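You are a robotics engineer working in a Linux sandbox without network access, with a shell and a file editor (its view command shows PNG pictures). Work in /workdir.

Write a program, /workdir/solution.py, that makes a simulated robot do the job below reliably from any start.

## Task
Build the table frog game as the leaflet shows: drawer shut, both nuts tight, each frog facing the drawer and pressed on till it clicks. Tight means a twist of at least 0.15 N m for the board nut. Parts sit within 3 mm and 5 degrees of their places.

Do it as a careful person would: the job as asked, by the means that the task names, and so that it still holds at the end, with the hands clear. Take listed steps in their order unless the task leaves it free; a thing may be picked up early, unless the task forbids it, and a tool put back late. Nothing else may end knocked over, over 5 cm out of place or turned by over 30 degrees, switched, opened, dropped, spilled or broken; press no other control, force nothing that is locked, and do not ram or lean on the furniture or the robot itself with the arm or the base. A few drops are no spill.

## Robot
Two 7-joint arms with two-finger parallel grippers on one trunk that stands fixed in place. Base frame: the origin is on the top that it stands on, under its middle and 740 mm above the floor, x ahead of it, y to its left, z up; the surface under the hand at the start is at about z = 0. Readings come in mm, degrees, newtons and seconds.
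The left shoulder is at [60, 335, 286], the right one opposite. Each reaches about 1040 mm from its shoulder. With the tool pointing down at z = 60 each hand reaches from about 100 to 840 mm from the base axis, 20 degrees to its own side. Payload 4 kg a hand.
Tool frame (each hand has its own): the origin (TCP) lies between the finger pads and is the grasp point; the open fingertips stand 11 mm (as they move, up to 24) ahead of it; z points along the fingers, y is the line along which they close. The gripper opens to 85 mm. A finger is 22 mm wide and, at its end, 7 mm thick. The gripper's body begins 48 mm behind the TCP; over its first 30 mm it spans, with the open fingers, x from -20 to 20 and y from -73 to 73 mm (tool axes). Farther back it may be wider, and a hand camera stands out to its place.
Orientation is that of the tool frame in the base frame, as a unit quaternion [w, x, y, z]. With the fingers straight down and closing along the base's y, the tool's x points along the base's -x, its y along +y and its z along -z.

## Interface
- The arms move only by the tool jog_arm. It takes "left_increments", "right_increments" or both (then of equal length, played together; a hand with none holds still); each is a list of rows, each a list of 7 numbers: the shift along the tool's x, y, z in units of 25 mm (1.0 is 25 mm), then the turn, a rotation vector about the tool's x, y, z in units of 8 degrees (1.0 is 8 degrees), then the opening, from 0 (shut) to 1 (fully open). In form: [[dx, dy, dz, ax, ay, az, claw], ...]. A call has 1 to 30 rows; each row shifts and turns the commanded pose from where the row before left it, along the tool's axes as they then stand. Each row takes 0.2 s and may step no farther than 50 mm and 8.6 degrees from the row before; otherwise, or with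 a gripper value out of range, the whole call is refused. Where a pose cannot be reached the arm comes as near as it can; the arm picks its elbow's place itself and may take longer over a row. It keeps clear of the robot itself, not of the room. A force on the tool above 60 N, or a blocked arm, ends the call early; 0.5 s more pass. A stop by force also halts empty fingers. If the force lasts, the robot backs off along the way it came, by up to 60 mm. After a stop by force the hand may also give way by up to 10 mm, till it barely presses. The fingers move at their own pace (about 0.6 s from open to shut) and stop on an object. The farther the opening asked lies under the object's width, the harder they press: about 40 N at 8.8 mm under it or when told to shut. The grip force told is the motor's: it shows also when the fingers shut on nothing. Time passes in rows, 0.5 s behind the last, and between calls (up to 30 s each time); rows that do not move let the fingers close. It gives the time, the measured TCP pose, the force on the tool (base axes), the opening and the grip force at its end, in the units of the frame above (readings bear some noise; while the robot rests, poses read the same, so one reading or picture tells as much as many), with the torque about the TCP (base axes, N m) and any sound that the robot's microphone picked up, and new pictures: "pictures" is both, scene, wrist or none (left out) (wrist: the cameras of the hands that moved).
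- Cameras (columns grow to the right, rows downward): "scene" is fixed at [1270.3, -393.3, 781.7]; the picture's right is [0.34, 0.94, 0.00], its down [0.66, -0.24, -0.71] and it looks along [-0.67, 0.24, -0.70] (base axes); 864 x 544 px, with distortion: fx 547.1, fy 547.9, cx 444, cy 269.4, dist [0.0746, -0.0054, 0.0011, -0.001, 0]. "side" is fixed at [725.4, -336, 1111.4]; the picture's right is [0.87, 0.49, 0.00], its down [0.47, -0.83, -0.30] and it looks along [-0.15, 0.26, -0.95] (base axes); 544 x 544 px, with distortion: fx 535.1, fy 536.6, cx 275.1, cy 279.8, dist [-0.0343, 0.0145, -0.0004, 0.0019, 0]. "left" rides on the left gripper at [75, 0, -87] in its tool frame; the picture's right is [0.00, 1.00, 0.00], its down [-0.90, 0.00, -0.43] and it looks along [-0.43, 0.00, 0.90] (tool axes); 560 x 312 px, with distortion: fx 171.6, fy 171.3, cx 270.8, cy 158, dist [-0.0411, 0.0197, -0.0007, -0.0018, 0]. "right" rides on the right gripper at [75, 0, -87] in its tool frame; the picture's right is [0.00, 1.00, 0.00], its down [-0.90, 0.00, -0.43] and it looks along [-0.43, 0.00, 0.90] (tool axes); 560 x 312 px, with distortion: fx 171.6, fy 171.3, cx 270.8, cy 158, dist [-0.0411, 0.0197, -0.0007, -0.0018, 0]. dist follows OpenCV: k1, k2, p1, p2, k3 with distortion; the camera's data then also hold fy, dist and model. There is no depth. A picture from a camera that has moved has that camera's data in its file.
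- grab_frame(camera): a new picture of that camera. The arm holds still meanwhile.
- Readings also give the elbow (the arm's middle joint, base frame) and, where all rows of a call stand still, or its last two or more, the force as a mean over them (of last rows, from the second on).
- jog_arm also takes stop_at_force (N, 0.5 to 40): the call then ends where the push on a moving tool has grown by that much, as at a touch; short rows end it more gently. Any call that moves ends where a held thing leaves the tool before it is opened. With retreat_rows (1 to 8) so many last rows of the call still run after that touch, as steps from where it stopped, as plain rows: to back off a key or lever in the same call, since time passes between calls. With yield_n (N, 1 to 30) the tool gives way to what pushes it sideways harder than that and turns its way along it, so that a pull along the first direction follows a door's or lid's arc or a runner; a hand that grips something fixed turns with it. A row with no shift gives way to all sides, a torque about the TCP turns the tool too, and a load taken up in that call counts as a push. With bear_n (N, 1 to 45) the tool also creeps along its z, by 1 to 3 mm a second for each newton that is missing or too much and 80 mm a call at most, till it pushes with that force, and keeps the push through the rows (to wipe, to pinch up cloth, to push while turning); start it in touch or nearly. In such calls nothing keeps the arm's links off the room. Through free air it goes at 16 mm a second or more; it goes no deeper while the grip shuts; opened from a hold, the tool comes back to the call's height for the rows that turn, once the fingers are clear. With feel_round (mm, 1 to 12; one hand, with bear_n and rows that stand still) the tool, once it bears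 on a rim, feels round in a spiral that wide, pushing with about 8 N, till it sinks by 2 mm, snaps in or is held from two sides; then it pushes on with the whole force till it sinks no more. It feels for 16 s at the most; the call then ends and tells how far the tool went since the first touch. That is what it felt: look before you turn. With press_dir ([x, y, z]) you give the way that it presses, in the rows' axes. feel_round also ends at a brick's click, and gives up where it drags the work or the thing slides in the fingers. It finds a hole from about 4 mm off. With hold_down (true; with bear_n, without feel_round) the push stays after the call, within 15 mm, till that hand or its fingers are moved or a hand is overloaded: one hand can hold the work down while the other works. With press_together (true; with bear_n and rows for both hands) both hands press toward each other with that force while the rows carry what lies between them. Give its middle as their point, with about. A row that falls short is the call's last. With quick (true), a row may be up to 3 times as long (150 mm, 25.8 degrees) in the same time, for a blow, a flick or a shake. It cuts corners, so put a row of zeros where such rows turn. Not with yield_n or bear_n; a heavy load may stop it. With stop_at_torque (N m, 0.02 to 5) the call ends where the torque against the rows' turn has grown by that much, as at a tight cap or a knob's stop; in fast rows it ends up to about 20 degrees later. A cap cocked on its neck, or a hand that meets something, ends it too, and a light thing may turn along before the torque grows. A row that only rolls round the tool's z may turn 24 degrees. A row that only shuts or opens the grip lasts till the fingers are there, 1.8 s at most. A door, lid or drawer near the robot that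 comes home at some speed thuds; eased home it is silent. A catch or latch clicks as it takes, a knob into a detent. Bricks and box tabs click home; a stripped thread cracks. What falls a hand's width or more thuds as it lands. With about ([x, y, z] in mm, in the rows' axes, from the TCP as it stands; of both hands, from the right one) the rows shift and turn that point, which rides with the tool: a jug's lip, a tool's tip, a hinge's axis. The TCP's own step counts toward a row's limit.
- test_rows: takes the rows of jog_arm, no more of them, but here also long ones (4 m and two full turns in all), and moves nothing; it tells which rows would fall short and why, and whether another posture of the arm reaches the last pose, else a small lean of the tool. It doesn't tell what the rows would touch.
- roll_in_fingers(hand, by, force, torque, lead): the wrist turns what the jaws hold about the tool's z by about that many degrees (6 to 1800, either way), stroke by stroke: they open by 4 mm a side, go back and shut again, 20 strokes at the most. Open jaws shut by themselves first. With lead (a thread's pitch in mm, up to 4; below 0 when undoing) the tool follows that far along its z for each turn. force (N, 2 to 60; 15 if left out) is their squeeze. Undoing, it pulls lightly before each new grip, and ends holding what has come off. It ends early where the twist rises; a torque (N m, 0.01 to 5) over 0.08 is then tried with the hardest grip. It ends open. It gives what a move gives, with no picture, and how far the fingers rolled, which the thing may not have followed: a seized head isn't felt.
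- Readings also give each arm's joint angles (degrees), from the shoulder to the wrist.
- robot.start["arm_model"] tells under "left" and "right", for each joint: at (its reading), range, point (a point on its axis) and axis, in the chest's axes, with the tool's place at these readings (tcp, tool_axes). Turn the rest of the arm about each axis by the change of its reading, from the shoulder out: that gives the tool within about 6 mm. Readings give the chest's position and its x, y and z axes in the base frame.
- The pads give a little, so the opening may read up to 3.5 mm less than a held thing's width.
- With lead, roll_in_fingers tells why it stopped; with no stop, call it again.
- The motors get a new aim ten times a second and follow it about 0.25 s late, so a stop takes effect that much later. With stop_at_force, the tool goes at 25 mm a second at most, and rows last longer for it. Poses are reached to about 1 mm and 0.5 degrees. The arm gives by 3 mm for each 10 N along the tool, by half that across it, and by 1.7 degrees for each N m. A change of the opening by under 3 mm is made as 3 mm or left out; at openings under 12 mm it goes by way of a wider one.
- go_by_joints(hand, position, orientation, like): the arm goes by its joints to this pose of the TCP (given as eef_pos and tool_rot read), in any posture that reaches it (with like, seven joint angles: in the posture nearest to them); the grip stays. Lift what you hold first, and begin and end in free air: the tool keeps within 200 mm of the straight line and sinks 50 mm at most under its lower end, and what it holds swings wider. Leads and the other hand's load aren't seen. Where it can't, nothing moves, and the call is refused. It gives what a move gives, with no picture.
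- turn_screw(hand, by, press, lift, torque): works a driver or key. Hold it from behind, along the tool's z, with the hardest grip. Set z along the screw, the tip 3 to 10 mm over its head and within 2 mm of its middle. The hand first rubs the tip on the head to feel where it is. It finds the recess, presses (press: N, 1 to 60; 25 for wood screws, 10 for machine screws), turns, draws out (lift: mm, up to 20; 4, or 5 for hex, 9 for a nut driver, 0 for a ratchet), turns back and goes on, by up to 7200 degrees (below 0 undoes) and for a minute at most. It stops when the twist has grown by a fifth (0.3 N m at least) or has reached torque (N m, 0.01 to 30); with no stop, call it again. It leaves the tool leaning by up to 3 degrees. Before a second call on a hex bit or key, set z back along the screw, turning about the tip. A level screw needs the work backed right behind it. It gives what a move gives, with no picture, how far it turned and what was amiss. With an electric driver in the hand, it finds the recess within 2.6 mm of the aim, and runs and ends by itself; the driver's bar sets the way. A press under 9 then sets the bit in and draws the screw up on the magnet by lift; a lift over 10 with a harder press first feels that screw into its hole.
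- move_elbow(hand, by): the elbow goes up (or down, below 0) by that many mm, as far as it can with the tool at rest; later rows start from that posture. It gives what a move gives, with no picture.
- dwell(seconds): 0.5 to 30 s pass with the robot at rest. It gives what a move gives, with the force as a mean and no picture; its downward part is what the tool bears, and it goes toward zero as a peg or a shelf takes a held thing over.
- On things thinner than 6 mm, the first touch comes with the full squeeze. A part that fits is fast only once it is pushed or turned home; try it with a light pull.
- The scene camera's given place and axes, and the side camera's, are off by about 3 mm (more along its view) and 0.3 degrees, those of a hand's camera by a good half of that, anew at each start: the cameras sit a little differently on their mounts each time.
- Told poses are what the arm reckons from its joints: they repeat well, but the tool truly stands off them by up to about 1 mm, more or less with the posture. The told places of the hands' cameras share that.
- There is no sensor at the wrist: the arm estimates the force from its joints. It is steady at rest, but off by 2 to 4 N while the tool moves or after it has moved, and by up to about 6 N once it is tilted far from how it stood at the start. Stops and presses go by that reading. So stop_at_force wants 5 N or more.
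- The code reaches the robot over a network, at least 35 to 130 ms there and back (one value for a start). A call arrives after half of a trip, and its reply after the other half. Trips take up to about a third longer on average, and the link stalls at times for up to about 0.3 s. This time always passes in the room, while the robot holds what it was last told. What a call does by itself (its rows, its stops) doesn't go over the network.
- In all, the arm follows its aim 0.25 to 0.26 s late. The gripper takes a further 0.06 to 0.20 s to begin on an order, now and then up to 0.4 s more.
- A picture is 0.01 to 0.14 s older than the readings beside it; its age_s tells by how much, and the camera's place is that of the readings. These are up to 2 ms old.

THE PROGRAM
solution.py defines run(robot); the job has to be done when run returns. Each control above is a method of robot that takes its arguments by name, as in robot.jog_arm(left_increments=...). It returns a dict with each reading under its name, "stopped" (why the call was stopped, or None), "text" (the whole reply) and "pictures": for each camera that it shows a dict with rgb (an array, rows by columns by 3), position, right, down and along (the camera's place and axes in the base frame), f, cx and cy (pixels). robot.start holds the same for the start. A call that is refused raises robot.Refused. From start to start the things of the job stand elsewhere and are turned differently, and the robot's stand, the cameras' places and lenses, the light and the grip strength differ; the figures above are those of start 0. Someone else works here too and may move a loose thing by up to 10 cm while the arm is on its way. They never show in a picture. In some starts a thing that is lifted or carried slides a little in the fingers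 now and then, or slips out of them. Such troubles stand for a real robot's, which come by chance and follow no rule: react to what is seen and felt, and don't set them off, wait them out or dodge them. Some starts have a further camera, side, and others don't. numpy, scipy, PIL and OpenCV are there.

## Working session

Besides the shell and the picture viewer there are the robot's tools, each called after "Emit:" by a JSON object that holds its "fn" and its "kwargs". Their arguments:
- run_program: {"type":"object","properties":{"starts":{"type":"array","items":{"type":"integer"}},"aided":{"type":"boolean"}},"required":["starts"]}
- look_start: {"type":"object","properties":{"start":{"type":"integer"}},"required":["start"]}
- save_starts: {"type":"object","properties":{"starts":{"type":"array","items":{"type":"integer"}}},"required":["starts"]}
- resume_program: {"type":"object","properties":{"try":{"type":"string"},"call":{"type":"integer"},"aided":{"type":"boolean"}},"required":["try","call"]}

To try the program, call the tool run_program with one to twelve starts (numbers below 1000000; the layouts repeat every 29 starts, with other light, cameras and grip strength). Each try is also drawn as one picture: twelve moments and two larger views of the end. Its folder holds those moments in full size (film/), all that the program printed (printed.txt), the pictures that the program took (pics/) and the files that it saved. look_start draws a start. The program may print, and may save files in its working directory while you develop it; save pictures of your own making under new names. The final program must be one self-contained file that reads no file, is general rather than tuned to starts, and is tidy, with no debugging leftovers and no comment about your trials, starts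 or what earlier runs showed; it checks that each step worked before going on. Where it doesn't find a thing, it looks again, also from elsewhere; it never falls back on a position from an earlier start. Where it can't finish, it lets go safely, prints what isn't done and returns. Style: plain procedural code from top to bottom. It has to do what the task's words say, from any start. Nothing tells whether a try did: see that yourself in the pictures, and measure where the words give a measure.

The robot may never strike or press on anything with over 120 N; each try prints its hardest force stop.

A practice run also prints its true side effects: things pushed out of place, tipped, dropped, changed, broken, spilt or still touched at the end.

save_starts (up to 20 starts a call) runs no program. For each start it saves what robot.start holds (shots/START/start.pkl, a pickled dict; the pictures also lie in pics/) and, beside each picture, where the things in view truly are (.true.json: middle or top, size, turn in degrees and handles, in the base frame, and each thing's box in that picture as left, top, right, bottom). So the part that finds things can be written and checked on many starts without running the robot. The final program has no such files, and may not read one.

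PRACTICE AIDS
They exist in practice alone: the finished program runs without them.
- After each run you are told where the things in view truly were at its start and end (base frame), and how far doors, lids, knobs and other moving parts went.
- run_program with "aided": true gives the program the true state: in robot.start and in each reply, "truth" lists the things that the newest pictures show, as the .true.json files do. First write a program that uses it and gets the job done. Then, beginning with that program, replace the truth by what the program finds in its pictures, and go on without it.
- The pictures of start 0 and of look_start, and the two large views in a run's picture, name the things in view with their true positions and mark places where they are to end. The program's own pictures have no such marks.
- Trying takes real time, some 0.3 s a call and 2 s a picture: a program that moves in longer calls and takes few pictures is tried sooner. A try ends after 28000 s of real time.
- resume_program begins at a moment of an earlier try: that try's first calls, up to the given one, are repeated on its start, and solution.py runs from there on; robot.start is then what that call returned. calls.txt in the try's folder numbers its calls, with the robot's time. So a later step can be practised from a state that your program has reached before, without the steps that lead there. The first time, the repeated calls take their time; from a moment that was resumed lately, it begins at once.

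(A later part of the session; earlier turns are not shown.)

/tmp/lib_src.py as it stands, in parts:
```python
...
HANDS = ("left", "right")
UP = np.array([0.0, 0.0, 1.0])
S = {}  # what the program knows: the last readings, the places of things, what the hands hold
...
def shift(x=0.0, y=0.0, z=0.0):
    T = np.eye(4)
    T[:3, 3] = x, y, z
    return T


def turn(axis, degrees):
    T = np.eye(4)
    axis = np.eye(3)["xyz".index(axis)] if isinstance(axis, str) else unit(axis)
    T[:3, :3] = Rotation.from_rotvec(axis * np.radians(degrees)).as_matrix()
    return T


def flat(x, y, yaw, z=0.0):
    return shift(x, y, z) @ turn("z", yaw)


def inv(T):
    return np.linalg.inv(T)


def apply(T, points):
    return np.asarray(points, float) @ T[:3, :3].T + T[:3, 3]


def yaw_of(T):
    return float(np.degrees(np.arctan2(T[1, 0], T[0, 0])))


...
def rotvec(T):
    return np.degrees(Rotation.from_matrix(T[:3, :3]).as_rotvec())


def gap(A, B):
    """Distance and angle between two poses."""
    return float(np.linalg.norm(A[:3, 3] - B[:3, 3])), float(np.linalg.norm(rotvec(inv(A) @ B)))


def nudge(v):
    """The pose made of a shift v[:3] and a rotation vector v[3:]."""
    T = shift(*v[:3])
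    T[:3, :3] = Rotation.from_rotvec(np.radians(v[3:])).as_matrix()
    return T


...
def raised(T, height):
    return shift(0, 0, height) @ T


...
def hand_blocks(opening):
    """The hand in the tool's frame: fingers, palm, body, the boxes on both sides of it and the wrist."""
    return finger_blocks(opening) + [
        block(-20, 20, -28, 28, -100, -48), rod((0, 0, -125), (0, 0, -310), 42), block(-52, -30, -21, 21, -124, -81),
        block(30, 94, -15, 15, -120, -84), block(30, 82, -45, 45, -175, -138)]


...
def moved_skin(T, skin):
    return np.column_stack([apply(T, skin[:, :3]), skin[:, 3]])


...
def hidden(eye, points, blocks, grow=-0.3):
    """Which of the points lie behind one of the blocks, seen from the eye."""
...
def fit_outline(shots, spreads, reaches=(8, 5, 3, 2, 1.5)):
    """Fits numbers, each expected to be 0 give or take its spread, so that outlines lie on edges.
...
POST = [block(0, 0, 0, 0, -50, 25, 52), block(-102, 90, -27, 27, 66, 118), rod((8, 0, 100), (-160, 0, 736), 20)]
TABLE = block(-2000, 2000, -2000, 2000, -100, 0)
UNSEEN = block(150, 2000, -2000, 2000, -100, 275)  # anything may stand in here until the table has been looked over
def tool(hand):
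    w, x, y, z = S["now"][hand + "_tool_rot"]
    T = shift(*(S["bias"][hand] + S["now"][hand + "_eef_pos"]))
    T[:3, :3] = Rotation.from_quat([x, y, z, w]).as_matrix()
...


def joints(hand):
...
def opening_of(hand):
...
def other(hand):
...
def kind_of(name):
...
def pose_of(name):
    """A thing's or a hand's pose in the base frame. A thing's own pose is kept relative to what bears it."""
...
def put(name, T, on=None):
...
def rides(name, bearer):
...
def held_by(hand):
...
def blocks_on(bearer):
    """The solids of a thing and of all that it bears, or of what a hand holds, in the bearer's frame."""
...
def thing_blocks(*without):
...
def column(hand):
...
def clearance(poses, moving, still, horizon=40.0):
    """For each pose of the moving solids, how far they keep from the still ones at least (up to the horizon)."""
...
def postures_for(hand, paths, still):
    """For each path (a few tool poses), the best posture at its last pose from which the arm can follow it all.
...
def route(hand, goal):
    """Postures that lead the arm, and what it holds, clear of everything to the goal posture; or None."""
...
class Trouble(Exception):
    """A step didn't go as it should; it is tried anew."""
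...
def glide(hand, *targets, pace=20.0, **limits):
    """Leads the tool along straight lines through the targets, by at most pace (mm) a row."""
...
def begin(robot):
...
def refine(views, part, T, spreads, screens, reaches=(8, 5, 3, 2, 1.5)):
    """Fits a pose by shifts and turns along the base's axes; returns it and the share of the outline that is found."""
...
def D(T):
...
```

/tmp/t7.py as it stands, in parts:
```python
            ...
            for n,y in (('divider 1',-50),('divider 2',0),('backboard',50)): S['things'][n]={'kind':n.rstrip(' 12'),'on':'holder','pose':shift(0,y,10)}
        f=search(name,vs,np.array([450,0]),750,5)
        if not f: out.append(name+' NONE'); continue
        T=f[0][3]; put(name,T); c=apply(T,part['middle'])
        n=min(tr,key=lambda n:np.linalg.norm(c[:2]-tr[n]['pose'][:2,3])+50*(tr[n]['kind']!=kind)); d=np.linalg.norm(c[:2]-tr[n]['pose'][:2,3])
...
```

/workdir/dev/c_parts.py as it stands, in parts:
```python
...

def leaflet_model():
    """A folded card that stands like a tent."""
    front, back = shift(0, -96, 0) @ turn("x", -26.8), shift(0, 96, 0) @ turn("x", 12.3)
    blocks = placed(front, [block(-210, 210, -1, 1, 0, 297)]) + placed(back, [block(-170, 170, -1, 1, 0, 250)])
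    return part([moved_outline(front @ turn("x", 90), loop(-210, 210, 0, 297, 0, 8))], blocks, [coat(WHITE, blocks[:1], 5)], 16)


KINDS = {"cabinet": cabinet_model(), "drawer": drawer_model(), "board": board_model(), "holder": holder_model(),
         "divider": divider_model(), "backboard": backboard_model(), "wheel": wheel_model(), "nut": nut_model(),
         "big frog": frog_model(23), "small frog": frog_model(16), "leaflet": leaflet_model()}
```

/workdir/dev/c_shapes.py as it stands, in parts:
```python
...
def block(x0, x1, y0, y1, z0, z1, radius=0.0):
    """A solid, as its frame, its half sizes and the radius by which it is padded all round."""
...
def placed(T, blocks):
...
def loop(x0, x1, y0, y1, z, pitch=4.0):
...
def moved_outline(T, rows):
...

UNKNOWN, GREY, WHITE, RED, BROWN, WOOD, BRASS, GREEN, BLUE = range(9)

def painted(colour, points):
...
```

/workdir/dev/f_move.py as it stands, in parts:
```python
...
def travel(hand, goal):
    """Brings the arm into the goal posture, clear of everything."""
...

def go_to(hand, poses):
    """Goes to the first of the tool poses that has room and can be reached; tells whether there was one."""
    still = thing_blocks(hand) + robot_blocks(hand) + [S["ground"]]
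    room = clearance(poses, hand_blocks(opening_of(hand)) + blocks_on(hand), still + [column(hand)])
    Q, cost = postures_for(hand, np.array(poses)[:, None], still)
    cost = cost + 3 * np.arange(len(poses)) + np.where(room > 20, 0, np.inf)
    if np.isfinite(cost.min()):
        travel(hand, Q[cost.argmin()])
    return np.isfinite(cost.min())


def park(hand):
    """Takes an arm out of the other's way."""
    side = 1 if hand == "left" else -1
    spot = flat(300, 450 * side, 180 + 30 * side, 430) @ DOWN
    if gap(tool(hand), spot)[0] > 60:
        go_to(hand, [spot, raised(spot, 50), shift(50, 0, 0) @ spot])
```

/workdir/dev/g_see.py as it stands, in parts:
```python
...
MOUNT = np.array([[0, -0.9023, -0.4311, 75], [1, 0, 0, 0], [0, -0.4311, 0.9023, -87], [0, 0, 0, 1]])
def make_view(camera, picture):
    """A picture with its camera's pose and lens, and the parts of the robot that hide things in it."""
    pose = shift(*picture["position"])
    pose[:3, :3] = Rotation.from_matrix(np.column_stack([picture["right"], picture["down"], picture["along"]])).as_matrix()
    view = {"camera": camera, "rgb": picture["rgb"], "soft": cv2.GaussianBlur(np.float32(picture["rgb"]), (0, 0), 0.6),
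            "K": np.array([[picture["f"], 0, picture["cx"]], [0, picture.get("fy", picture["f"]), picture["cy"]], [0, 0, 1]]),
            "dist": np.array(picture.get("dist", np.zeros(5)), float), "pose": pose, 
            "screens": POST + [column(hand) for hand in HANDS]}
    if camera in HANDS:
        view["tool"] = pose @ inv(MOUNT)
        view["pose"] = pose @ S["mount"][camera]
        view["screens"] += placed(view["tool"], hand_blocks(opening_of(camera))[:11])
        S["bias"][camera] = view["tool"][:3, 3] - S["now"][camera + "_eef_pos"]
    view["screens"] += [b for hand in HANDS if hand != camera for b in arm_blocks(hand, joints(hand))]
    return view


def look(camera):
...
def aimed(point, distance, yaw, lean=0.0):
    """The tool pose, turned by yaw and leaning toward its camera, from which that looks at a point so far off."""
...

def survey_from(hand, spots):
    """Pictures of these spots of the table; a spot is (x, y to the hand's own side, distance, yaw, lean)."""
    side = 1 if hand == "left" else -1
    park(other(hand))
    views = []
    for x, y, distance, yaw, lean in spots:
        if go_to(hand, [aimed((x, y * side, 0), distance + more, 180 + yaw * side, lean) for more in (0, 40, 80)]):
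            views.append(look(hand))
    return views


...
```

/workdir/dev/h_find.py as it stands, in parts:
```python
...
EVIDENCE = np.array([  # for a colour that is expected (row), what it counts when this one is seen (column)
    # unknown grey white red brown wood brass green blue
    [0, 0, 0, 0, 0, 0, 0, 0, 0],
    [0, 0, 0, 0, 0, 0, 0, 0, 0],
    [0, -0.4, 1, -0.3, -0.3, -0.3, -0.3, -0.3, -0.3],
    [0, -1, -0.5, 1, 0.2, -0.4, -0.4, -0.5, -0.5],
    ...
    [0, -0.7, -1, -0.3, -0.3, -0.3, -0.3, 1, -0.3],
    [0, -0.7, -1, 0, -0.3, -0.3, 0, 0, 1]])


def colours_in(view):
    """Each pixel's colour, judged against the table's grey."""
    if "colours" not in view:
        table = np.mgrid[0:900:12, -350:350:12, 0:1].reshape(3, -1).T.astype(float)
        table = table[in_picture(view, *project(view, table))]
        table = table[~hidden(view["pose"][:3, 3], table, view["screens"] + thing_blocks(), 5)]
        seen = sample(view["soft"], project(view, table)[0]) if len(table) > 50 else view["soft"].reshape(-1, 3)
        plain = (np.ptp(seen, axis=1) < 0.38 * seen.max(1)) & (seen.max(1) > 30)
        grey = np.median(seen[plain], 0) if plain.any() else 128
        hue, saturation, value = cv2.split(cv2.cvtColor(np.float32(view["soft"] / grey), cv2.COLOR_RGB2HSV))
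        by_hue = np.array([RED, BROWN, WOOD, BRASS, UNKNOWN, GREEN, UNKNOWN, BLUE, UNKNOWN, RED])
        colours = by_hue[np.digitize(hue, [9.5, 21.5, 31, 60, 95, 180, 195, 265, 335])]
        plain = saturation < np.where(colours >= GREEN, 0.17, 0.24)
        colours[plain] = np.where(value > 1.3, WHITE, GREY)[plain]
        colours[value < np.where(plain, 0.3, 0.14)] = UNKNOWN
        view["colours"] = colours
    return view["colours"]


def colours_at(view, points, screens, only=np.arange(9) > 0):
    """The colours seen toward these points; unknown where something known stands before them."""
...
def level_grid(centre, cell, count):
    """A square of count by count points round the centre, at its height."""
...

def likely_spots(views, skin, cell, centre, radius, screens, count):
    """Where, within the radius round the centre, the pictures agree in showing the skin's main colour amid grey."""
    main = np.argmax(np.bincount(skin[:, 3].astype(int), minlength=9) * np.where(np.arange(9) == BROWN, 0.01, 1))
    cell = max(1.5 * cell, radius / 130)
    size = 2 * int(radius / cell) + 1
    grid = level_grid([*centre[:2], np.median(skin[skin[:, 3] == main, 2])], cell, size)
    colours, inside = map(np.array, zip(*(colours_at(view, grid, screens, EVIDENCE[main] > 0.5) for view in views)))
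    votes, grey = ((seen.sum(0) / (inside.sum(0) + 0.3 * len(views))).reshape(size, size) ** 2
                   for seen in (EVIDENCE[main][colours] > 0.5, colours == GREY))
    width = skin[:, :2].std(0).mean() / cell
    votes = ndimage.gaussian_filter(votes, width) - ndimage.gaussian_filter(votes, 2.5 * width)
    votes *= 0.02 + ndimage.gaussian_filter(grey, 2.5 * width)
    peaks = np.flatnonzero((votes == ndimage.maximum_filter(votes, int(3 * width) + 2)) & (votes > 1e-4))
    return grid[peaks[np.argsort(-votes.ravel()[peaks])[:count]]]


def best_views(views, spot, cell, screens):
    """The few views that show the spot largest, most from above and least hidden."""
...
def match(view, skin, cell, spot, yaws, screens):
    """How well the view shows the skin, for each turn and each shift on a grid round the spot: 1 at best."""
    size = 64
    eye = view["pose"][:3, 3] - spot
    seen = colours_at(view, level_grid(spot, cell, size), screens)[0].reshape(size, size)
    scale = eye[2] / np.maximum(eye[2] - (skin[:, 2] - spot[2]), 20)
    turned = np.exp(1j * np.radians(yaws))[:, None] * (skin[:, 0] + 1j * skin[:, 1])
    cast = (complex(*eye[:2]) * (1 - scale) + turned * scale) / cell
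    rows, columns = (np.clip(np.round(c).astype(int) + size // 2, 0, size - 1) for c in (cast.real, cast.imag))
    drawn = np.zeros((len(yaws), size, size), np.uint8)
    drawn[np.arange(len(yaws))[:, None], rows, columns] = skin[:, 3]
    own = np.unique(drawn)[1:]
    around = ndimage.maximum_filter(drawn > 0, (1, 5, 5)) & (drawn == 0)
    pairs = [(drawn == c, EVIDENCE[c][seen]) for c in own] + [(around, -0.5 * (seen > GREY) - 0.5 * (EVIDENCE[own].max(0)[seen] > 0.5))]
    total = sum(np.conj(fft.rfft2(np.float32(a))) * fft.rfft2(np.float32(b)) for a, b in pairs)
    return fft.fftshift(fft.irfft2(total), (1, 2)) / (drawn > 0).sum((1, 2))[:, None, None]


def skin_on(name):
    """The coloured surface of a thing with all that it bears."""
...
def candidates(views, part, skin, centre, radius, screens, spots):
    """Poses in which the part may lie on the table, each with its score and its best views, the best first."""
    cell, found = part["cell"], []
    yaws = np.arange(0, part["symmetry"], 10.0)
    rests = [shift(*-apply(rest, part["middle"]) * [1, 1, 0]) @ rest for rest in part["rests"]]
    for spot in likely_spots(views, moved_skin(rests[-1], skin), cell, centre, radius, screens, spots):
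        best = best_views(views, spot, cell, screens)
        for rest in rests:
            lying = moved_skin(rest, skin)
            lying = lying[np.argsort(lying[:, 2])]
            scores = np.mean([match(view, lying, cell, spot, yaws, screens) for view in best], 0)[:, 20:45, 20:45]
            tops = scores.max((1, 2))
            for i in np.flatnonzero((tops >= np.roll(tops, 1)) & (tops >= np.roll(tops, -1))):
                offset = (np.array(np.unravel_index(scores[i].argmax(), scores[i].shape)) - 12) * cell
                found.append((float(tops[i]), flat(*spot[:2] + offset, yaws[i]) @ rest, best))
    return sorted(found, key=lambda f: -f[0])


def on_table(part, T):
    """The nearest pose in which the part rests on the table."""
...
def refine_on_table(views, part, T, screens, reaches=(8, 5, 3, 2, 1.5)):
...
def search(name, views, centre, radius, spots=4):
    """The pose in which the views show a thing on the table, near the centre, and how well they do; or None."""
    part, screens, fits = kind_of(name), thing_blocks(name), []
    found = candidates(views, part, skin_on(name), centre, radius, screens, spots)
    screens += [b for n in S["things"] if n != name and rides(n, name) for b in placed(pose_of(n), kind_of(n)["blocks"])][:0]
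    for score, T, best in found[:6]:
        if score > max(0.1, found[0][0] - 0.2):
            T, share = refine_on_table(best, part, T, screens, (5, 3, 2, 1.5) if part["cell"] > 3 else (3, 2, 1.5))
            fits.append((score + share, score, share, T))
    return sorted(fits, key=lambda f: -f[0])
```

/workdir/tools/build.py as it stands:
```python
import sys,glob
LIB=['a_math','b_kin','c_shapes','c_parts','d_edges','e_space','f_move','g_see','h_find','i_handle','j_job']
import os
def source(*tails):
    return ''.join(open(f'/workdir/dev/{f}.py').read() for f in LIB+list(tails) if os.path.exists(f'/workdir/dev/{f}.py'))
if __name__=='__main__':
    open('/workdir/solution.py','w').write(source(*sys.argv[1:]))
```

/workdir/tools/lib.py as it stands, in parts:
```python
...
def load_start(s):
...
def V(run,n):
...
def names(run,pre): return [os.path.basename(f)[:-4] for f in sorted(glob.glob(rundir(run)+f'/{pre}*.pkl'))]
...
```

View /workdir/v/m.png

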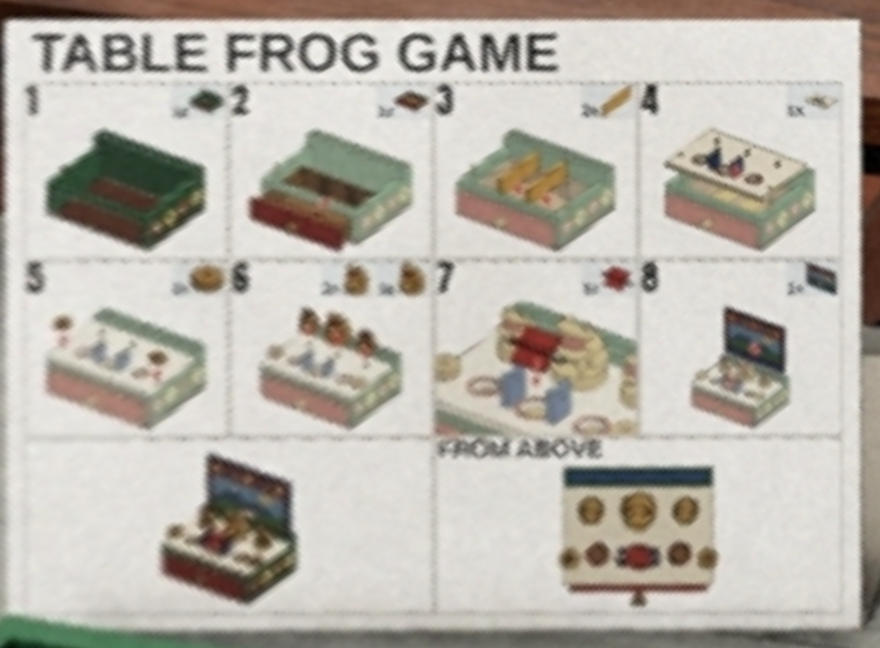

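```bash
cd /workdir; python3 - <<'E'
import re
p='dev/c_parts.py'; s=open(p).read()
a=s.index('def leaflet_model'); b=s.index('KINDS = {')
s=s[:a]+'''def leaflet_model():
    """A card that leans back over its foot; its print is a grid of pictures."""
    sheet = shift(0, -96, 2) @ turn("x", -30)
    pictures = [(x, 0, z) for x in (-154, -51, 51, 154) for z in (129, 219)] + [(-103, 0, 49), (103, 0, 49)]
    paper = [(x, 0, z) for x in (-198, -103, 0, 103, 198) for z in (85, 129, 174, 219, 260)] + [(x, 0, 49) for x in (-180, -35, 35, 180)]
    return part([moved_outline(sheet @ turn("x", 90), loop(-210, 210, 0, 304, 0, 8))],
                placed(sheet, [block(-210, 210, 0, 2, 0, 304)]) + [block(-210, 210, -96, 97, 0, 3)],
                [painted(PRINT, apply(sheet, pictures * 2)), painted(PAPER, apply(sheet, paper))], 12)


'''+s[b:]
open(p,'w').write(s)
p='dev/c_shapes.py'; s=open(p).read()
s=s.replace("UNKNOWN, GREY, WHITE, RED, BROWN, WOOD, BRASS, GREEN, BLUE = range(9)","UNKNOWN, GREY, WHITE, RED, BROWN, WOOD, BRASS, GREEN, BLUE, PAPER, PRINT = range(11)")
open(p,'w').write(s)
p='dev/h_find.py'; s=open(p).read()
s=s.replace('''    [0, -0.7, -1, 0, -0.3, -0.3, 0, 0, 1]])''','''    [0, -0.7, -1, 0, -0.3, -0.3, 0, 0, 1],
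    [0, 0.3, 1, -1, -1, -1, -1, -1, -1],
    [0, -0.4, -0.7, 0.5, 0.5, 0.5, 1, 1, 0.3]])''')
s=s.replace('''def likely_spots(views, skin, cell, centre, radius, screens, count):
    """Where, within the radius round the centre, the pictures agree in showing the skin's main colour amid grey."""
    main = np.argmax(np.bincount(skin[:, 3].astype(int), minlength=9) * np.where(np.arange(9) == BROWN, 0.01, 1))
''','''def main_colour(skin):
    return np.bincount(skin[skin[:, 3] != BROWN, 3].astype(int)).argmax()


def likely_spots(views, skin, cell, centre, radius, screens, count):
    """Where, within the radius round the centre, the pictures agree in showing the skin's main colour amid grey."""
    main = main_colour(skin)
''')
s=s.replace('''    rests = [shift(*-apply(rest, part["middle"]) * [1, 1, 0]) @ rest for rest in part["rests"]]
''','''    middle = skin[skin[:, 3] == main_colour(skin), :3].mean(0)
    rests = [shift(*-apply(rest, middle) * [1, 1, 0]) @ rest for rest in part["rests"]]
''')
s=s.replace('''    screens += [b for n in S["things"] if n != name and rides(n, name) for b in placed(pose_of(n), kind_of(n)["blocks"])][:0]
''','')
s+='''

def find_leaflet(views):
    """The pose in which the leaflet's print is seen best, tried all over the table."""
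    part, size = KINDS["leaflet"], 128
    cell, skin, centre = part["cell"], part["skin"], np.array([450, 0, 0])
    seen = {z: np.array([colours_at(view, level_grid(centre + z * UP, cell, size), [])[0] for view in views]) for z in set(skin[:, 2])}
    layers = [(EVIDENCE[int(c)][seen[z]].sum(0) / (np.sum(seen[z] > 0, 0) + 1.5)).reshape(size, size) for z, c in skin[:, 2:]]
    yaws = np.arange(0, 360, 4)
    steps = [np.round(apply(turn("z", yaw), skin[:, :3])[:, :2] / cell).astype(int) for yaw in yaws]
    scores = np.array([sum(np.roll(layer, -step, (0, 1)) for layer, step in zip(layers, row)) for row in steps])
    i, *place = np.unravel_index(scores.argmax(), scores.shape)
    T = flat(*centre[:2] + (np.array(place) - size // 2) * cell, yaws[i])
    return refine_on_table(views, part, T, [])+(scores,T)
'''
open(p,'w').write(s)
E
cat > /tmp/t9.py <<'E'
exec(open('/workdir/tools/lib.py').read())
for s in (0,2,6,9,13,17,22,24):
    load_start(s); T0=pose_of('leaflet'); S['things']={}
    vs=[V('9_%d'%s,n) for n in names('9_%d'%s,'sv') if 'side' not in n]
    t=time.time(); T,sh,sc,T1=find_leaflet(vs)
    i,a,b=np.unravel_index(sc.argmax(),sc.shape); s2=sc.copy(); s2[:,max(0,a-5):a+6,max(0,b-5):b+6]=-9
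    print(s,'%.1fs'%(time.time()-t),'%.1f (%.1f) %.2f'%(sc.max(),s2.max(),sh),D(inv(T0)@T1),D(inv(T0)@T))
E
python3 /tmp/t9.py
```

```text
0 0.6s 16.5 (11.2) 0.74 [-6.93 15.52 0.00 | 0.00 0.00 -0.00] [-0.96 1.72 0.25 | -0.11 0.07 -0.01]
2 0.5s 15.8 (9.8) 0.36 [6.89 16.05 0.00 | 0.00 0.00 2.00] [4.91 4.24 -0.04 | 0.09 -0.00 0.22]
6 0.5s 16.7 (9.6) 0.56 [-7.26 -14.40 0.00 | 0.00 0.00 3.00] [0.24 0.31 -0.62 | 0.10 -0.04 -0.26]
9 0.4s 15.7 (11.4) 0.66 [3.07 5.62 0.00 | 0.00 0.00 -0.00] [-2.65 0.44 0.72 | -0.03 0.08 -0.26]
13 0.5s 15.8 (10.6) 0.56 [-2.73 3.25 0.00 | 0.00 0.00 -1.00] [3.52 0.44 -0.76 | 0.08 -0.03 -0.04]
17 0.5s 15.4 (9.9) 0.56 [-3.86 -4.14 0.00 | 0.00 0.00 -6.00] [-0.37 0.04 0.53 | -0.05 -0.01 -0.13]
22 0.4s 17.8 (11.4) 0.67 [-1.00 12.00 0.00 | 0.00 0.00 0.00] [-3.77 -2.50 -0.22 | 0.11 0.03 0.39]
24 0.5s 18.6 (10.8) 0.59 [-4.91 5.09 0.00 | 0.00 0.00 3.00] [-2.51 -0.51 -0.24 | 0.14 -0.13 0.22]
```

```bash
cd /workdir; sed -i 's/return refine_on_table(views, part, T, \[\])+(scores,T)/return refine_on_table(views, part, T, [], (12, 8, 5, 3, 2))/' dev/h_find.py
python3 - <<'E'
s=open('/tmp/t7.py').read()
s=s.replace("        f=search(name,vs,np.array([450,0]),750,5)\n","        f=search(name,vs,np.array([450,0]),750,5) if kind!='leaflet' else [(0,0,*find_leaflet(vs)[::-1])]\n")
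s=s.replace("c=apply(T,part['middle'])","c=apply(T,part['middle']) if kind!='leaflet' else T[:3,3]")
open('/tmp/t7.py','w').write(s)
E
python3 /tmp/t7.py 9 0 2 6 9 13 17 22 24
```

```text
0 7s leafl 0.00+0.74(9.00) d2 a-0 | cabin 0.38+0.58(0.31) d8 a0 | holde 0.30+0.56(0.25) d3 a-0 | drawe 0.58+0.83(0.46) d3 a-0 | board 0.53+0.76(9.00) d0 a-0 | wheel 0.64+0.63(0.38) d2 a-1 | big f 0.63+0.62(0.24) d1 a-4 L | small 0.70+0.71(0.21) d1 a-4 L | small 0.53+0.68(0.10) d0 a-1 L | nut 1 0.35+0.98(0.68) d0 a2 | nut 2!!! 0.21+0.44(0.29) d76 a3
2 6s leafl 0.00+0.40(9.00) d6 a0 | cabin 0.41+0.68(0.48) d6 a-1 | holde 0.41+0.54(0.35) d2 a1 | drawe 0.67+0.65(9.00) d4 a0 | board 0.49+0.60(9.00) d4 a0 | wheel 0.50+0.57(0.36) d4 a-1 | big f 0.60+0.55(0.20) d3 a-0 L | small 0.60+0.67(0.18) d2 a-1 L | small 0.44+0.61(0.01) d4 a-75 L | nut 1 0.27+0.81(0.11) d2 a-1 | nut 2 0.21+0.76(9.00) d3 a-5
6 6s leafl 0.00+0.59(9.00) d0 a-0 | cabin 0.28+0.76(0.35) d0 a0 | holde 0.50+0.56(0.44) d2 a-0 | drawe 0.75+0.87(0.64) d3 a0 | board 0.53+0.73(9.00) d1 a-0 | wheel 0.69+0.73(9.00) d1 a1 | big f 0.64+0.63(0.18) d2 a-0 L | small 0.74+0.70(0.27) d1 a-3 L | small 0.54+0.65(0.21) d2 a7 L | nut 1 0.35+0.98(0.26) d0 a3 | nut 2 0.34+0.73(9.00) d1 a1
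9 6s leafl 0.00+0.69(9.00) d3 a-0 | cabin 0.36+0.58(0.30) d4 a1 | holde!!! 0.61+0.14(0.10) d215 a-163 | drawe!!! 0.61+0.26(0.14) d679 a-176 | board 0.62+0.80(9.00) d2 a-0 | wheel 0.69+0.64(0.32) d2 a-0 | big f 0.63+0.60(0.25) d2 a-0 L | small 0.71+0.66(0.12) d1 a-2 L | small 0.67+0.58(0.23) d3 a-0 L | nut 1 0.53+0.73(0.00) d2 a0 | nut 2 0.55+0.71(9.00) d4 a1
13 6s leafl 0.00+0.61(9.00) d3 a-0 | cabin 0.35+0.63(0.16) d1 a-1 | holde 0.46+0.60(0.32) d5 a-0 | drawe 0.70+0.69(0.41) d2 a-1 | board 0.53+0.55(9.00) d4 a0 | wheel 0.81+0.81(0.59) d5 a1 | big f 0.41+0.47(0.03) d5 a-13 | small 0.55+0.62(0.01) d3 a-1 L | small 0.53+0.63(0.20) d4 a-3 L | nut 1 0.54+0.78(0.11) d4 a1 | nut 2 0.47+0.74(9.00) d2 a-2
17 6s leafl 0.00+0.59(9.00) d0 a-0 | cabin 0.39+0.71(0.51) d1 a0 | holde 0.16+0.58(0.25) d2 a-0 | drawe 0.68+0.58(0.21) d10 a0 | board 0.52+0.72(9.00) d2 a-0 | wheel 0.54+0.58(0.30) d3 a-1 | big f 0.66+0.57(0.18) d1 a-2 L | small 0.75+0.66(0.26) d1 a-1 L | small 0.38+0.58(0.01) d13 a134 L | nut 1 0.44+0.81(0.32) d0 a-2 | nut 2 0.26+0.67(9.00) d2 a4
22 5s leafl 0.00+0.66(9.00) d4 a0 | cabin 0.49+0.46(0.28) d1 a-2 | holde!!! 0.58+0.22(0.16) d386 a88 | drawe 0.74+0.54(9.00) d7 a-0 | board 0.56+0.65(9.00) d4 a0 | wheel 0.71+0.62(0.39) d6 a1 | big f 0.72+0.49(0.10) d7 a148 | small 0.68+0.53(0.03) d3 a-5 L | small 0.67+0.52(0.05) d7 a-4 L | nut 1 0.62+0.95(9.00) d3 a-1 | nut 2 0.30+0.53(0.31) d9 a-2
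24 6s leafl 0.00+0.58(9.00) d2 a0 | cabin 0.46+0.47(0.26) d6 a-0 | holde 0.17+0.50(0.17) d3 a-0 | drawe 0.76+0.73(9.00) d1 a-0 | board 0.46+0.63(9.00) d1 a1 | wheel 0.57+0.54(0.39) d2 a1 | big f!!! 0.31+0.24(0.01) d58 a-120 L | small 0.65+0.55(0.03) d1 a-2 L | small!!! 0.59+0.65(0.06) d12 a1 L | nut 1!!! 0.54+0.49(9.00) d8 a2 | nut 2!!! 0.17+0.65(9.00) d11 a2
```

```bash
cd /workdir; cat > /tmp/t10.py <<'E'
exec(open('/workdir/tools/lib.py').read())
def cal(views,T):
    def place(view):
        back=inv(view["pose"])@T
        return lambda x: view["pose"] @ nudge(-x[:6]) @ back @ flat(*x[6:])
    x, share = fit_outline([(view, KINDS["cabinet"], place(view), thing_blocks("cabinet")) for view in views], [2,2,3,.25,.25,.25, 8,8,3],(10,6,4,3,2,1.5))
    return x,share
for s in (0,2,6,9,13,17,22,24):
    load_start(s); T=pose_of('cabinet')@flat(4,-3,1)
    for h in HANDS:
        vs=[V('9_%d'%s,n) for n in names('9_%d'%s,'cal'+h)]
        t=time.time(); x,sh=cal(vs,T); T2=T@flat(*x[6:])
        o=[]
        for v in vs:
            v['pose']=v['pose']@inv(nudge(-x[:6]))
            T3,s3=refine([v],KINDS['cabinet'],T2,[3,3,1,.3,.3,1],thing_blocks('cabinet'),(3,2,1.5))
            d=inv(T2)@T3; o.append('%.1f/%.2f/%.2f'%(*gap(T2,T3),s3))
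        print(s,h[0],len(vs),'%.1fs'%(time.time()-t),x[:6],'%.2f'%sh,D(inv(pose_of('cabinet'))@T2),' '.join(o))
E
python3 /tmp/t10.py
```

```text
0 l 4 0.4s [ 0.23  0.63  2.66  0.12  0.1  -0.03] 0.93 [-0.67 -0.33 0.00 | 0.00 0.00 0.08] 0.3/0.15/0.96 0.4/0.10/0.91 0.2/0.10/0.96 0.4/0.09/0.89
0 r 4 0.3s [-0.34 -0.37 -0.71 -0.09  0.18  0.02] 0.91 [-1.43 -0.45 0.00 | 0.00 0.00 0.10] 0.3/0.09/0.93 0.3/0.09/0.88 0.3/0.19/0.98 0.4/0.15/0.94
2 l 4 0.3s [ 1.35  2.78  2.62 -0.07  0.02 -0.08] 0.90 [0.72 -0.17 0.00 | 0.00 0.00 -0.33] 0.1/0.10/0.90 0.1/0.05/0.95 0.2/0.05/0.87 0.6/0.19/0.91
2 r 4 0.3s [ 1.02 -0.55 -0.77 -0.2   0.16 -0.02] 0.84 [0.41 -0.49 0.00 | 0.00 0.00 -0.40] 0.2/0.09/0.88 0.6/0.15/0.79 0.1/0.09/0.89 0.4/0.09/0.86
6 l 4 0.3s [ 0.33 -0.37  0.14 -0.14  0.01 -0.01] 0.88 [-0.53 0.42 0.00 | 0.00 0.00 0.22] 0.2/0.07/0.94 0.7/0.06/0.82 0.3/0.09/0.88 0.3/0.04/0.92
6 r 4 0.3s [ 0.88  0.69 -0.95 -0.07  0.06  0.03] 0.92 [-1.14 -0.46 0.00 | 0.00 0.00 0.29] 0.4/0.07/0.94 0.4/0.19/0.87 0.2/0.07/0.91 0.4/0.12/0.95
9 l 4 0.3s [ 0.44  0.48 -0.21 -0.13  0.05 -0.06] 0.88 [0.34 -0.06 0.00 | 0.00 0.00 0.34] 0.2/0.04/0.93 0.2/0.10/0.88 0.2/0.06/0.93 0.8/0.03/0.80
9 r 4 0.3s [-2.78 -0.27  0.01  0.12  0.3   0.18] 0.88 [1.56 -0.19 0.00 | 0.00 0.00 0.02] 0.3/0.07/0.90 0.7/0.16/0.88 0.9/0.17/0.93 0.5/0.22/0.94
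13 l 4 0.3s [ 1.82  0.44 -2.89  0.04  0.01  0.01] 0.89 [1.11 -0.12 0.00 | 0.00 0.00 -0.53] 0.2/0.09/0.90 0.5/0.05/0.93 0.6/0.07/0.92 0.2/0.14/0.84
13 r 4 0.3s [ 0.18  1.63 -0.73 -0.16  0.04 -0.03] 0.90 [0.81 1.08 0.00 | 0.00 0.00 -0.43] 0.7/0.06/0.90 0.4/0.22/0.96 0.5/0.10/0.94 0.2/0.09/0.85
17 l 4 0.3s [-0.32 -0.27  0.74  0.15  0.05 -0.  ] 0.90 [-0.26 -0.34 0.00 | 0.00 0.00 0.17] 0.3/0.13/0.93 0.2/0.22/0.88 0.4/0.01/0.94 0.6/0.29/0.90
17 r 4 0.3s [-0.3  -1.91 -4.53 -0.27 -0.06  0.01] 0.91 [0.21 1.08 0.00 | 0.00 0.00 0.16] 0.2/0.06/0.92 0.3/0.23/0.89 0.2/0.05/0.93 0.4/0.14/0.89
22 l 4 0.3s [-0.84 -2.54 -2.78  0.01 -0.05 -0.14] 0.89 [-0.31 0.92 0.00 | 0.00 0.00 -0.16] 0.4/0.09/0.88 0.2/0.08/0.93 0.4/0.09/0.85 0.5/0.05/0.88
22 r 4 0.3s [-0.53  0.56 -2.98 -0.05  0.01  0.04] 0.80 [0.01 1.54 0.00 | 0.00 0.00 -0.29] 0.2/0.04/0.82 0.4/0.10/0.69 0.4/0.11/0.85 0.5/0.26/0.83
24 l 4 0.3s [ 0.44 -0.3  -2.99 -0.03 -0.07 -0.09] 0.88 [1.61 -1.58 0.00 | 0.00 0.00 -0.01] 0.2/0.08/0.88 0.3/0.03/0.92 0.2/0.15/0.90 0.5/0.10/0.80
24 r 4 0.3s [ 0.51 -0.27 -0.96 -0.2  -0.07 -0.09] 0.91 [1.49 0.03 0.00 | 0.00 0.00 -0.17] 0.2/0.05/0.94 0.1/0.15/0.89 0.2/0.10/0.94 0.3/0.20/0.91
```

```bash
cd /workdir; python3 - <<'E'
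p='dev/g_see.py'; s=open(p).read()
a=s.index('def survey_from')
s=s[:a]+'''def overview(aside=0):
    """Pictures of the whole table from both hands, turned by aside degrees, and from the fixed cameras."""
    views = []
    for hand, side in zip(HANDS, (1, -1)):
        park(other(hand))
        for x, y, distance, yaw, lean in ((780, 60, 500, -15, 40), (450, 130, 450, 0, 25), (90, 170, 450, 20, 0)):
            if go_to(hand, [aimed((x, y * side, 0), distance + more, 180 + (yaw + aside) * side, lean) for more in (0, 40, 80)]):
                views.append(look(hand))
    park("right")
    return views + [look(camera) for camera in S["robot"].start["pictures"] if camera not in HANDS]


def views_round(point, count, distance, hand=None):
    """Pictures of a point from several sides, taken by this hand or else by a free one that can get there."""
    poses = np.array([aimed(point, distance + more, yaw, lean) for more in (0, 70) for yaw in range(0, 360, 30) for lean in (10, -10)])
    screens = POST + [b for b in thing_blocks(*HANDS) if b[0][2, 3] > 60]
    blind = np.array([hidden(eye, point + np.array([[0, 0, 10.0]]), screens, 20)[0] for eye in (poses @ MOUNT)[:, :3, 3]])
    hand = hand or min(HANDS, key=lambda h: np.sort(reach(h, poses)[1] + 60 * blind)[:8].clip(0, 200).sum() + 2000 * bool(held_by(h)))
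    park(other(hand))
    Q, cost = reach(hand, poses)
    cost = cost + 60 * blind + np.repeat([0, 20], len(poses) // 2)
    views = []
    while len(views) < count and np.isfinite(cost.min()):
        i = np.argmin(cost + 0.1 * np.abs(Q - joints(hand)).max(1))
        if route(hand, Q[i]) is not None:
            travel(hand, Q[i])
            views.append(look(hand))
            cost += 120 * np.exp(-np.array([gap(poses[i], T)[1] / 70 for T in poses]) ** 2)
        cost[i] = np.inf
    return views


def calibrate(hand):
    """Finds how a hand's camera sits on its mount, from pictures of the cabinet."""
    T = pose_of("cabinet")
    views = views_round(apply(T, (0, 0, 50)), 4, 230, hand)
    shots = [(view, KINDS["cabinet"], lambda x, pose=view["pose"]: pose @ nudge(-x[:6]) @ inv(pose) @ T @ flat(*x[6:]),
              thing_blocks("cabinet")) for view in views]
    x, share = fit_outline(shots, [2, 2, 3, 0.25, 0.25, 0.25, 8, 8, 3], (10, 6, 4, 3, 2, 1.5))
    if share > 0.65:
        S["mount"][hand] = S["mount"][hand] @ inv(nudge(-x[:6]))
        put("cabinet", T @ flat(*x[6:]))
    return share > 0.65
'''
s=s.replace('"pose": pose, \n','"pose": pose,\n')
open(p,'w').write(s)

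p='dev/f_move.py'; s=open(p).read()
a=s.index('def go_to'); b=s.index('def park')
s=s[:a]+'''def reach(hand, poses):
    """The best posture for each of these tool poses and its cost, which is infinite where the hand has no room."""
    still = thing_blocks(*HANDS) + POST + [column(other(hand)), S["ground"]]
    room = clearance(poses, hand_blocks(opening_of(hand)) + blocks_on(hand), still + [column(hand)])
    Q, cost = postures_for(hand, np.array(poses)[:, None], still)
    return Q, cost + np.where(room > 20, 0, np.inf)


def go_to(hand, poses):
    """Goes to the first of the tool poses that has room and can be reached; tells whether there was one."""
    Q, cost = reach(hand, poses)
    cost = cost + 3 * np.arange(len(poses))
    if np.isfinite(cost.min()):
        travel(hand, Q[cost.argmin()])
    return np.isfinite(cost.min())


'''+s[b:]
open(p,'w').write(s)
E
sed -n '/^def candidates/,$p' dev/h_find.py
```

```text
def candidates(views, part, skin, centre, radius, screens, spots):
    """Poses in which the part may lie on the table, each with its score and its best views, the best first."""
    cell, found = part["cell"], []
    yaws = np.arange(0, part["symmetry"], 10.0)
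    middle = skin[skin[:, 3] == main_colour(skin), :3].mean(0)
    rests = [shift(*-apply(rest, middle) * [1, 1, 0]) @ rest for rest in part["rests"]]
    for spot in likely_spots(views, moved_skin(rests[-1], skin), cell, centre, radius, screens, spots):
        best = best_views(views, spot, cell, screens)
        for rest in rests:
            lying = moved_skin(rest, skin)
            lying = lying[np.argsort(lying[:, 2])]
            scores = np.mean([match(view, lying, cell, spot, yaws, screens) for view in best], 0)[:, 20:45, 20:45]
            tops = scores.max((1, 2))
            for i in np.flatnonzero((tops >= np.roll(tops, 1)) & (tops >= np.roll(tops, -1))):
                offset = (np.array(np.unravel_index(scores[i].argmax(), scores[i].shape)) - 12) * cell
                found.append((float(tops[i]), flat(*spot[:2] + offset, yaws[i]) @ rest, best))
    return sorted(found, key=lambda f: -f[0])


def on_table(part, T):
    """The nearest pose in which the part rests on the table."""
    rest = max(part["rests"], key=lambda rest: rest[2, :3] @ T[2, :3])
    frame = T @ inv(rest)
    return flat(*frame[:2, 3], yaw_of(frame)) @ rest


def refine(views, part, T, spreads, screens, reaches=(8, 5, 3, 2, 1.5)):
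    """Fits a pose by shifts and turns along the base's axes; returns it and the share of the outline that is found."""
    middle = shift(*apply(T, part["middle"]))
    rest = inv(middle) @ T
    x, share = fit_outline([(view, part, lambda x: middle @ nudge(x) @ rest, screens) for view in views], spreads, reaches)
    return middle @ nudge(x) @ rest, share


def refine_on_table(views, part, T, screens, reaches=(8, 5, 3, 2, 1.5)):
    T = on_table(part, T)
    rocking = 0.15 if T[2, 2] > 0.9 else 2.5
    return refine(views, part, T, [6, 6, 0.6, rocking, rocking, 6 if part["symmetry"] > 10 else 0.01], screens, reaches)


def search(name, views, centre, radius, spots=4):
    """The pose in which the views show a thing on the table, near the centre, and how well they do; or None."""
    part, screens, fits = kind_of(name), thing_blocks(name), []
    found = candidates(views, part, skin_on(name), centre, radius, screens, spots)
    for score, T, best in found[:6]:
        if score > max(0.1, found[0][0] - 0.2):
            T, share = refine_on_table(best, part, T, screens, (5, 3, 2, 1.5) if part["cell"] > 3 else (3, 2, 1.5))
            fits.append((score + share, score, share, T))
    return sorted(fits, key=lambda f: -f[0])


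def find_leaflet(views):
    """The pose in which the leaflet's print is seen best, tried all over the table."""
    part, size = KINDS["leaflet"], 128
    cell, skin, centre = part["cell"], part["skin"], np.array([450, 0, 0])
    seen = {z: np.array([colours_at(view, level_grid(centre + z * UP, cell, size), [])[0] for view in views]) for z in set(skin[:, 2])}
    layers = [(EVIDENCE[int(c)][seen[z]].sum(0) / (np.sum(seen[z] > 0, 0) + 1.5)).reshape(size, size) for z, c in skin[:, 2:]]
    yaws = np.arange(0, 360, 4)
    steps = [np.round(apply(turn("z", yaw), skin[:, :3])[:, :2] / cell).astype(int) for yaw in yaws]
    scores = np.array([sum(np.roll(layer, -step, (0, 1)) for layer, step in zip(layers, row)) for row in steps])
    i, *place = np.unravel_index(scores.argmax(), scores.shape)
    T = flat(*centre[:2] + (np.array(place) - size // 2) * cell, yaws[i])
    return refine_on_table(views, part, T, [], (12, 8, 5, 3, 2))
```

```bash
cd /workdir; python3 - <<'E'
p='dev/h_find.py'; s=open(p).read()
a=s.index('def candidates')
s=s[:a]+'''def on_table(part, T):
    """The nearest pose in which the part rests on the table."""
    rest = max(part["rests"], key=lambda rest: rest[2, :3] @ T[2, :3])
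    frame = T @ inv(rest)
    return flat(*frame[:2, 3], yaw_of(frame)) @ rest


def refine(views, part, T, spreads, screens, reaches=(8, 5, 3, 2, 1.5), axes=np.eye(4)):
    """Fits a pose by shifts and turns along these axes; returns it and the share of the outline that is found."""
    middle = shift(*apply(T, part["middle"]) - axes[:3, 3]) @ axes
    rest = inv(middle) @ T
    x, share = fit_outline([(view, part, lambda x: middle @ nudge(x) @ rest, screens) for view in views], spreads, reaches)
    return middle @ nudge(x) @ rest, share


def refine_on_table(views, part, T, screens, reaches=(8, 5, 3, 2, 1.5)):
    T = on_table(part, T)
    rocking = 0.15 if T[2, 2] > 0.9 else 2.5
    return refine(views, part, T, [6, 6, 0.6, rocking, rocking, 6 if part["symmetry"] > 10 else 0.01], screens, reaches)


def search(name, views, centre, radius, count):
    """For the likeliest spots round the centre: how well the thing fits there, and in which pose; the best first."""
    part, skin, screens = kind_of(name), skin_on(name), thing_blocks(name)
    cell, yaws = part["cell"], np.arange(0, part["symmetry"], 10.0)
    middle = skin[skin[:, 3] == main_colour(skin), :3].mean(0)
    rests = [shift(*-apply(rest, middle) * [1, 1, 0]) @ rest for rest in part["rests"]]
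    results = []
    for spot in likely_spots(views, moved_skin(rests[-1], skin), cell, centre, radius, screens, count):
        best, matches, fits = best_views(views, spot, cell, screens), [], []
        for rest in rests:
            lying = moved_skin(rest, skin)
            scores = np.mean([match(view, lying[np.argsort(lying[:, 2])], cell, spot, yaws, screens) for view in best], 0)
            tops = scores.max((1, 2))
            for i in np.flatnonzero((tops >= np.roll(tops, 1)) & (tops >= np.roll(tops, -1))):
                offset = (np.array(np.unravel_index(scores[i].argmax(), scores[i].shape)) - 12) * cell
                matches.append((float(tops[i]), flat(*spot[:2] + offset, yaws[i]) @ rest))
        matches.sort(key=lambda m: -m[0])
        for score, T in matches[:5]:
            if score > max(0.05, matches[0][0] - 0.2):
                T, share = refine_on_table(best, part, T, screens, (5, 3, 2, 1.5))
                fits.append((0.5 * score + share, T, score, share))
        results += sorted(fits, key=lambda f: -f[0])[:1]
    return sorted(results, key=lambda f: -f[0])


def find_in(views, name, centre, radius):
    """Looks for a thing in these pictures and, once the hands may go low, makes sure of it from close by."""
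    part = kind_of(name)
    put(name, AWAY)
    for merit, T, *more in search(name, views, centre, radius, 6)[:4]:
        DBG('  far', name, '%.2f %.2f %.2f' % (merit, *more), P(T))
        if S["ground"] is TABLE:
            middle, distance = apply(T, part["middle"]), 180 + 10 * part["cell"]
            close = [view for view in views if np.linalg.norm(apply(view["pose"], (0, 0, distance)) - middle) < 80]
            if len(close) < 2:
                put(name, T)
                close = views_round(middle, 2, distance)
                views += close
                put(name, AWAY)
            merit, T, *more = (search(name, close, middle, 110, 3) + [(0, T, 0, 0)])[0] if close else (0, T, 0, 0)
            DBG('  near', name, '%.2f %.2f %.2f' % (merit, *more), P(T))
        if merit > (0.9 if S["ground"] is TABLE else 0.58):
            put(name, T)
            return True
    return False


def find_leaflet(views):
    """Puts the leaflet where its print is seen best, and tells whether its outline lies there too."""
    part, size = KINDS["leaflet"], 128
    cell, skin = part["cell"], part["skin"]
    seen = {z: np.array([colours_at(view, level_grid(MIDDLE + z * UP, cell, size), [])[0] for view in views]) for z in set(skin[:, 2])}
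    layers = [(EVIDENCE[int(c)][seen[z]].sum(0) / (np.sum(seen[z] > 0, 0) + 1.5)).reshape(size, size) for z, c in skin[:, 2:]]
    yaws = np.arange(0, 360, 4)
    steps = [np.round(apply(turn("z", yaw), skin[:, :3])[:, :2] / cell).astype(int) for yaw in yaws]
    scores = np.array([sum(np.roll(layer, -step, (0, 1)) for layer, step in zip(layers, row)) for row in steps])
    i, *place = np.unravel_index(scores.argmax(), scores.shape)
    T, share = refine_on_table(views, part, flat(*MIDDLE[:2] + (np.array(place) - size // 2) * cell, yaws[i]), [], (12, 8, 5, 3, 2))
    DBG('  leaflet %.1f %.2f' % (scores.max(), share), P(T))
    put("leaflet", T)
    return share > 0.3


def find(name, views):
    """Looks for a thing all over the table: in these pictures first, then in new ones from elsewhere."""
    for aside in (0, 50, -50, 100):
        if aside or not views:
            views[:] = overview(aside)
        if find_leaflet(views) if name == "leaflet" else find_in(views, name, MIDDLE, 750):
            return
    raise Trouble(f"the {name} isn't to be seen")


def find_again(name):
    """Looks for a thing that isn't where it was: first round its last place, then everywhere."""
    last = pose_of(name)[:3, 3] * [1, 1, 0]
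    if pose_of(name)[2, 3] < -1000 or not find_in(views_round(last, 2, 320), name, last, 200):
        find(name, [])


def survey():
    """Finds every thing on the table, and how the cameras sit on the hands."""
    for name in ("leaflet", "cabinet", "holder", "drawer", "board", "wheel", "big frog", "small frog 1", "small frog 2", "nut 1", "nut 2"):
        S["things"][name] = {"kind": name.rstrip(" 12"), "on": None, "pose": AWAY}
    names = list(S["things"])
    for name, y in (("divider 1", -50), ("divider 2", 0), ("backboard", 50)):
        S["things"][name] = {"kind": name.rstrip(" 12"), "on": "holder", "pose": shift(0, y, 10)}
    for hand in HANDS:
        glide(hand, raised(tool(hand), max(0, 340 - tool(hand)[2, 3])), pace=40)
    S["ground"], views = UNSEEN, []
    for name in names[:5]:
        find(name, views)
    S["ground"] = TABLE
    for hand in HANDS[::-1]:
        if not calibrate(hand):
            find_again("cabinet")
            calibrate(hand)
    for name in names[5:]:
        find(name, views)
    S["table"] = cv2.convexHull(np.float32([frame[:2, 3] for frame, _, _ in thing_blocks() + [column(hand) for hand in HANDS]]))
'''
s=s.replace('''    return fft.fftshift(fft.irfft2(total), (1, 2)) / (drawn''','''    return fft.fftshift(fft.irfft2(total), (1, 2))[:, 20:45, 20:45] / (drawn''')
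s=s.replace('''

def colours_in''','''
MIDDLE = np.array([450.0, 0.0, 0.0])  # of what the arms can reach
AWAY = shift(0, 0, -5000)  # the pose of a thing that has not been found


def colours_in''',1)
open(p,'w').write(s)
E
cat > dev/x_dbg.py <<'E'


import pickle, time, sys, os
np.set_printoptions(precision=2, suppress=True, linewidth=170)
def P(T):
    return '[%.1f %.1f %.1f | yaw %.1f tilt %.1f]' % (*T[:3, 3], yaw_of(T), np.degrees(np.arccos(min(1, abs(T[2, 2])))))
def D(T):
    return '[%.2f %.2f %.2f | %.2f %.2f %.2f]' % (*T[:3, 3], *rotvec(T))
def DBG(*a):
    line = '%6.1f c%d ' % (S['now'].get('t', 0), S.get('calls', 0)) + ' '.join(str(x) for x in a)
    if S.get('log'): open('log.txt', 'a').write(line + '\n')
    else: print(line)
TRUE_KIND = {'frog game cabinet': 'cabinet', 'lane drawer': 'drawer', 'lane divider': 'divider', 'painted backboard': 'backboard', 'hole board': 'board', 'mill wheel': 'wheel', 'board nut': 'nut', 'big brass frog': 'big frog', 'small brass frog': 'small frog', 'leaflet': 'leaflet', 'board holder': 'holder'}
def things_from_truth(truth):
    S['things'] = {}
    count = {}
    for t in truth:
        k = TRUE_KIND[t['name']]; count[k] = count.get(k, 0) + 1
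        name = k + ' %d' % count[k] if k in ('divider', 'nut', 'small frog') else k
        T = flat(*t['centre'][:2], t['yaw'], 10 if k in ('divider', 'backboard') else 0)
        S['things'][name] = {'kind': k, 'on': None, 'pose': T, 'true': t}
    if 'holder' not in S['things']:
        S['things']['holder'] = {'kind': 'holder', 'on': None, 'pose': pose_of('backboard') @ shift(0, -50, -10)}
def save_view(name, view):
    pickle.dump({k: v for k, v in view.items() if k != 'soft'}, open(name + '.pkl', 'wb'))
class Spy:
    """counts calls and logs stops"""
    def __init__(self, robot): self.robot = robot; self.Refused = robot.Refused; self.start = robot.start
    def __getattr__(self, name):
        def f(**k):
            S['calls'] = S.get('calls', 0) + 1
            r = getattr(self.robot, name)(**k)
            extra = [l for l in r.get('text', '').split('\n') if l and not l.startswith(('left_', 'right_', 't:', 'chest'))] if name != 'grab_frame' else []
            if r.get('stopped') or extra: DBG('    <%s>' % name, {a: b for a, b in k.items() if 'increments' not in a and a not in ('position', 'orientation', 'like')}, ' / '.join(extra)[:420])
            return r
        return f
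_look = look
def look(camera):
    v = _look(camera)
    S['pics'] = S.get('pics', 0) + 1
    if S.get('log'):
        w = {k: x for k, x in v.items() if k not in ('soft',)}; w['things'] = {n: dict(t) for n, t in S['things'].items()}; w['poses'] = {n: pose_of(n) for n in S['things']}
        pickle.dump(w, open('v%04d.pkl' % S['calls'], 'wb'))
    return v
def checkpoint(name):
    pickle.dump({k: v for k, v in S.items() if k not in ('robot', 'now', 'ground')}, open('ck_%s.pkl' % name.replace(' ', '_'), 'wb'))
    DBG('== checkpoint', name, 'cpu %.0f' % time.process_time(), 'pics', S.get('pics'))
def dev_begin(robot, ck=None):
    if ck:
        S.update(pickle.load(open(ck, 'rb'))); S.update(robot=Spy(robot), now=robot.start, ground=TABLE)
        robot.start.setdefault('pictures', {}); robot.start['pictures'] = dict.fromkeys(['scene'])
    else: begin(Spy(robot))
    S['log'] = True
E
cat > dev/t2.py <<'E'
def run(robot):
    dev_begin(robot)
    try: survey()
    except Trouble as t: print('TROUBLE', t)
    for n in S['things']: DBG(n, P(pose_of(n)))
    checkpoint('survey')
E
python3 tools/build.py x_dbg t2
```

```text
(no output)
```

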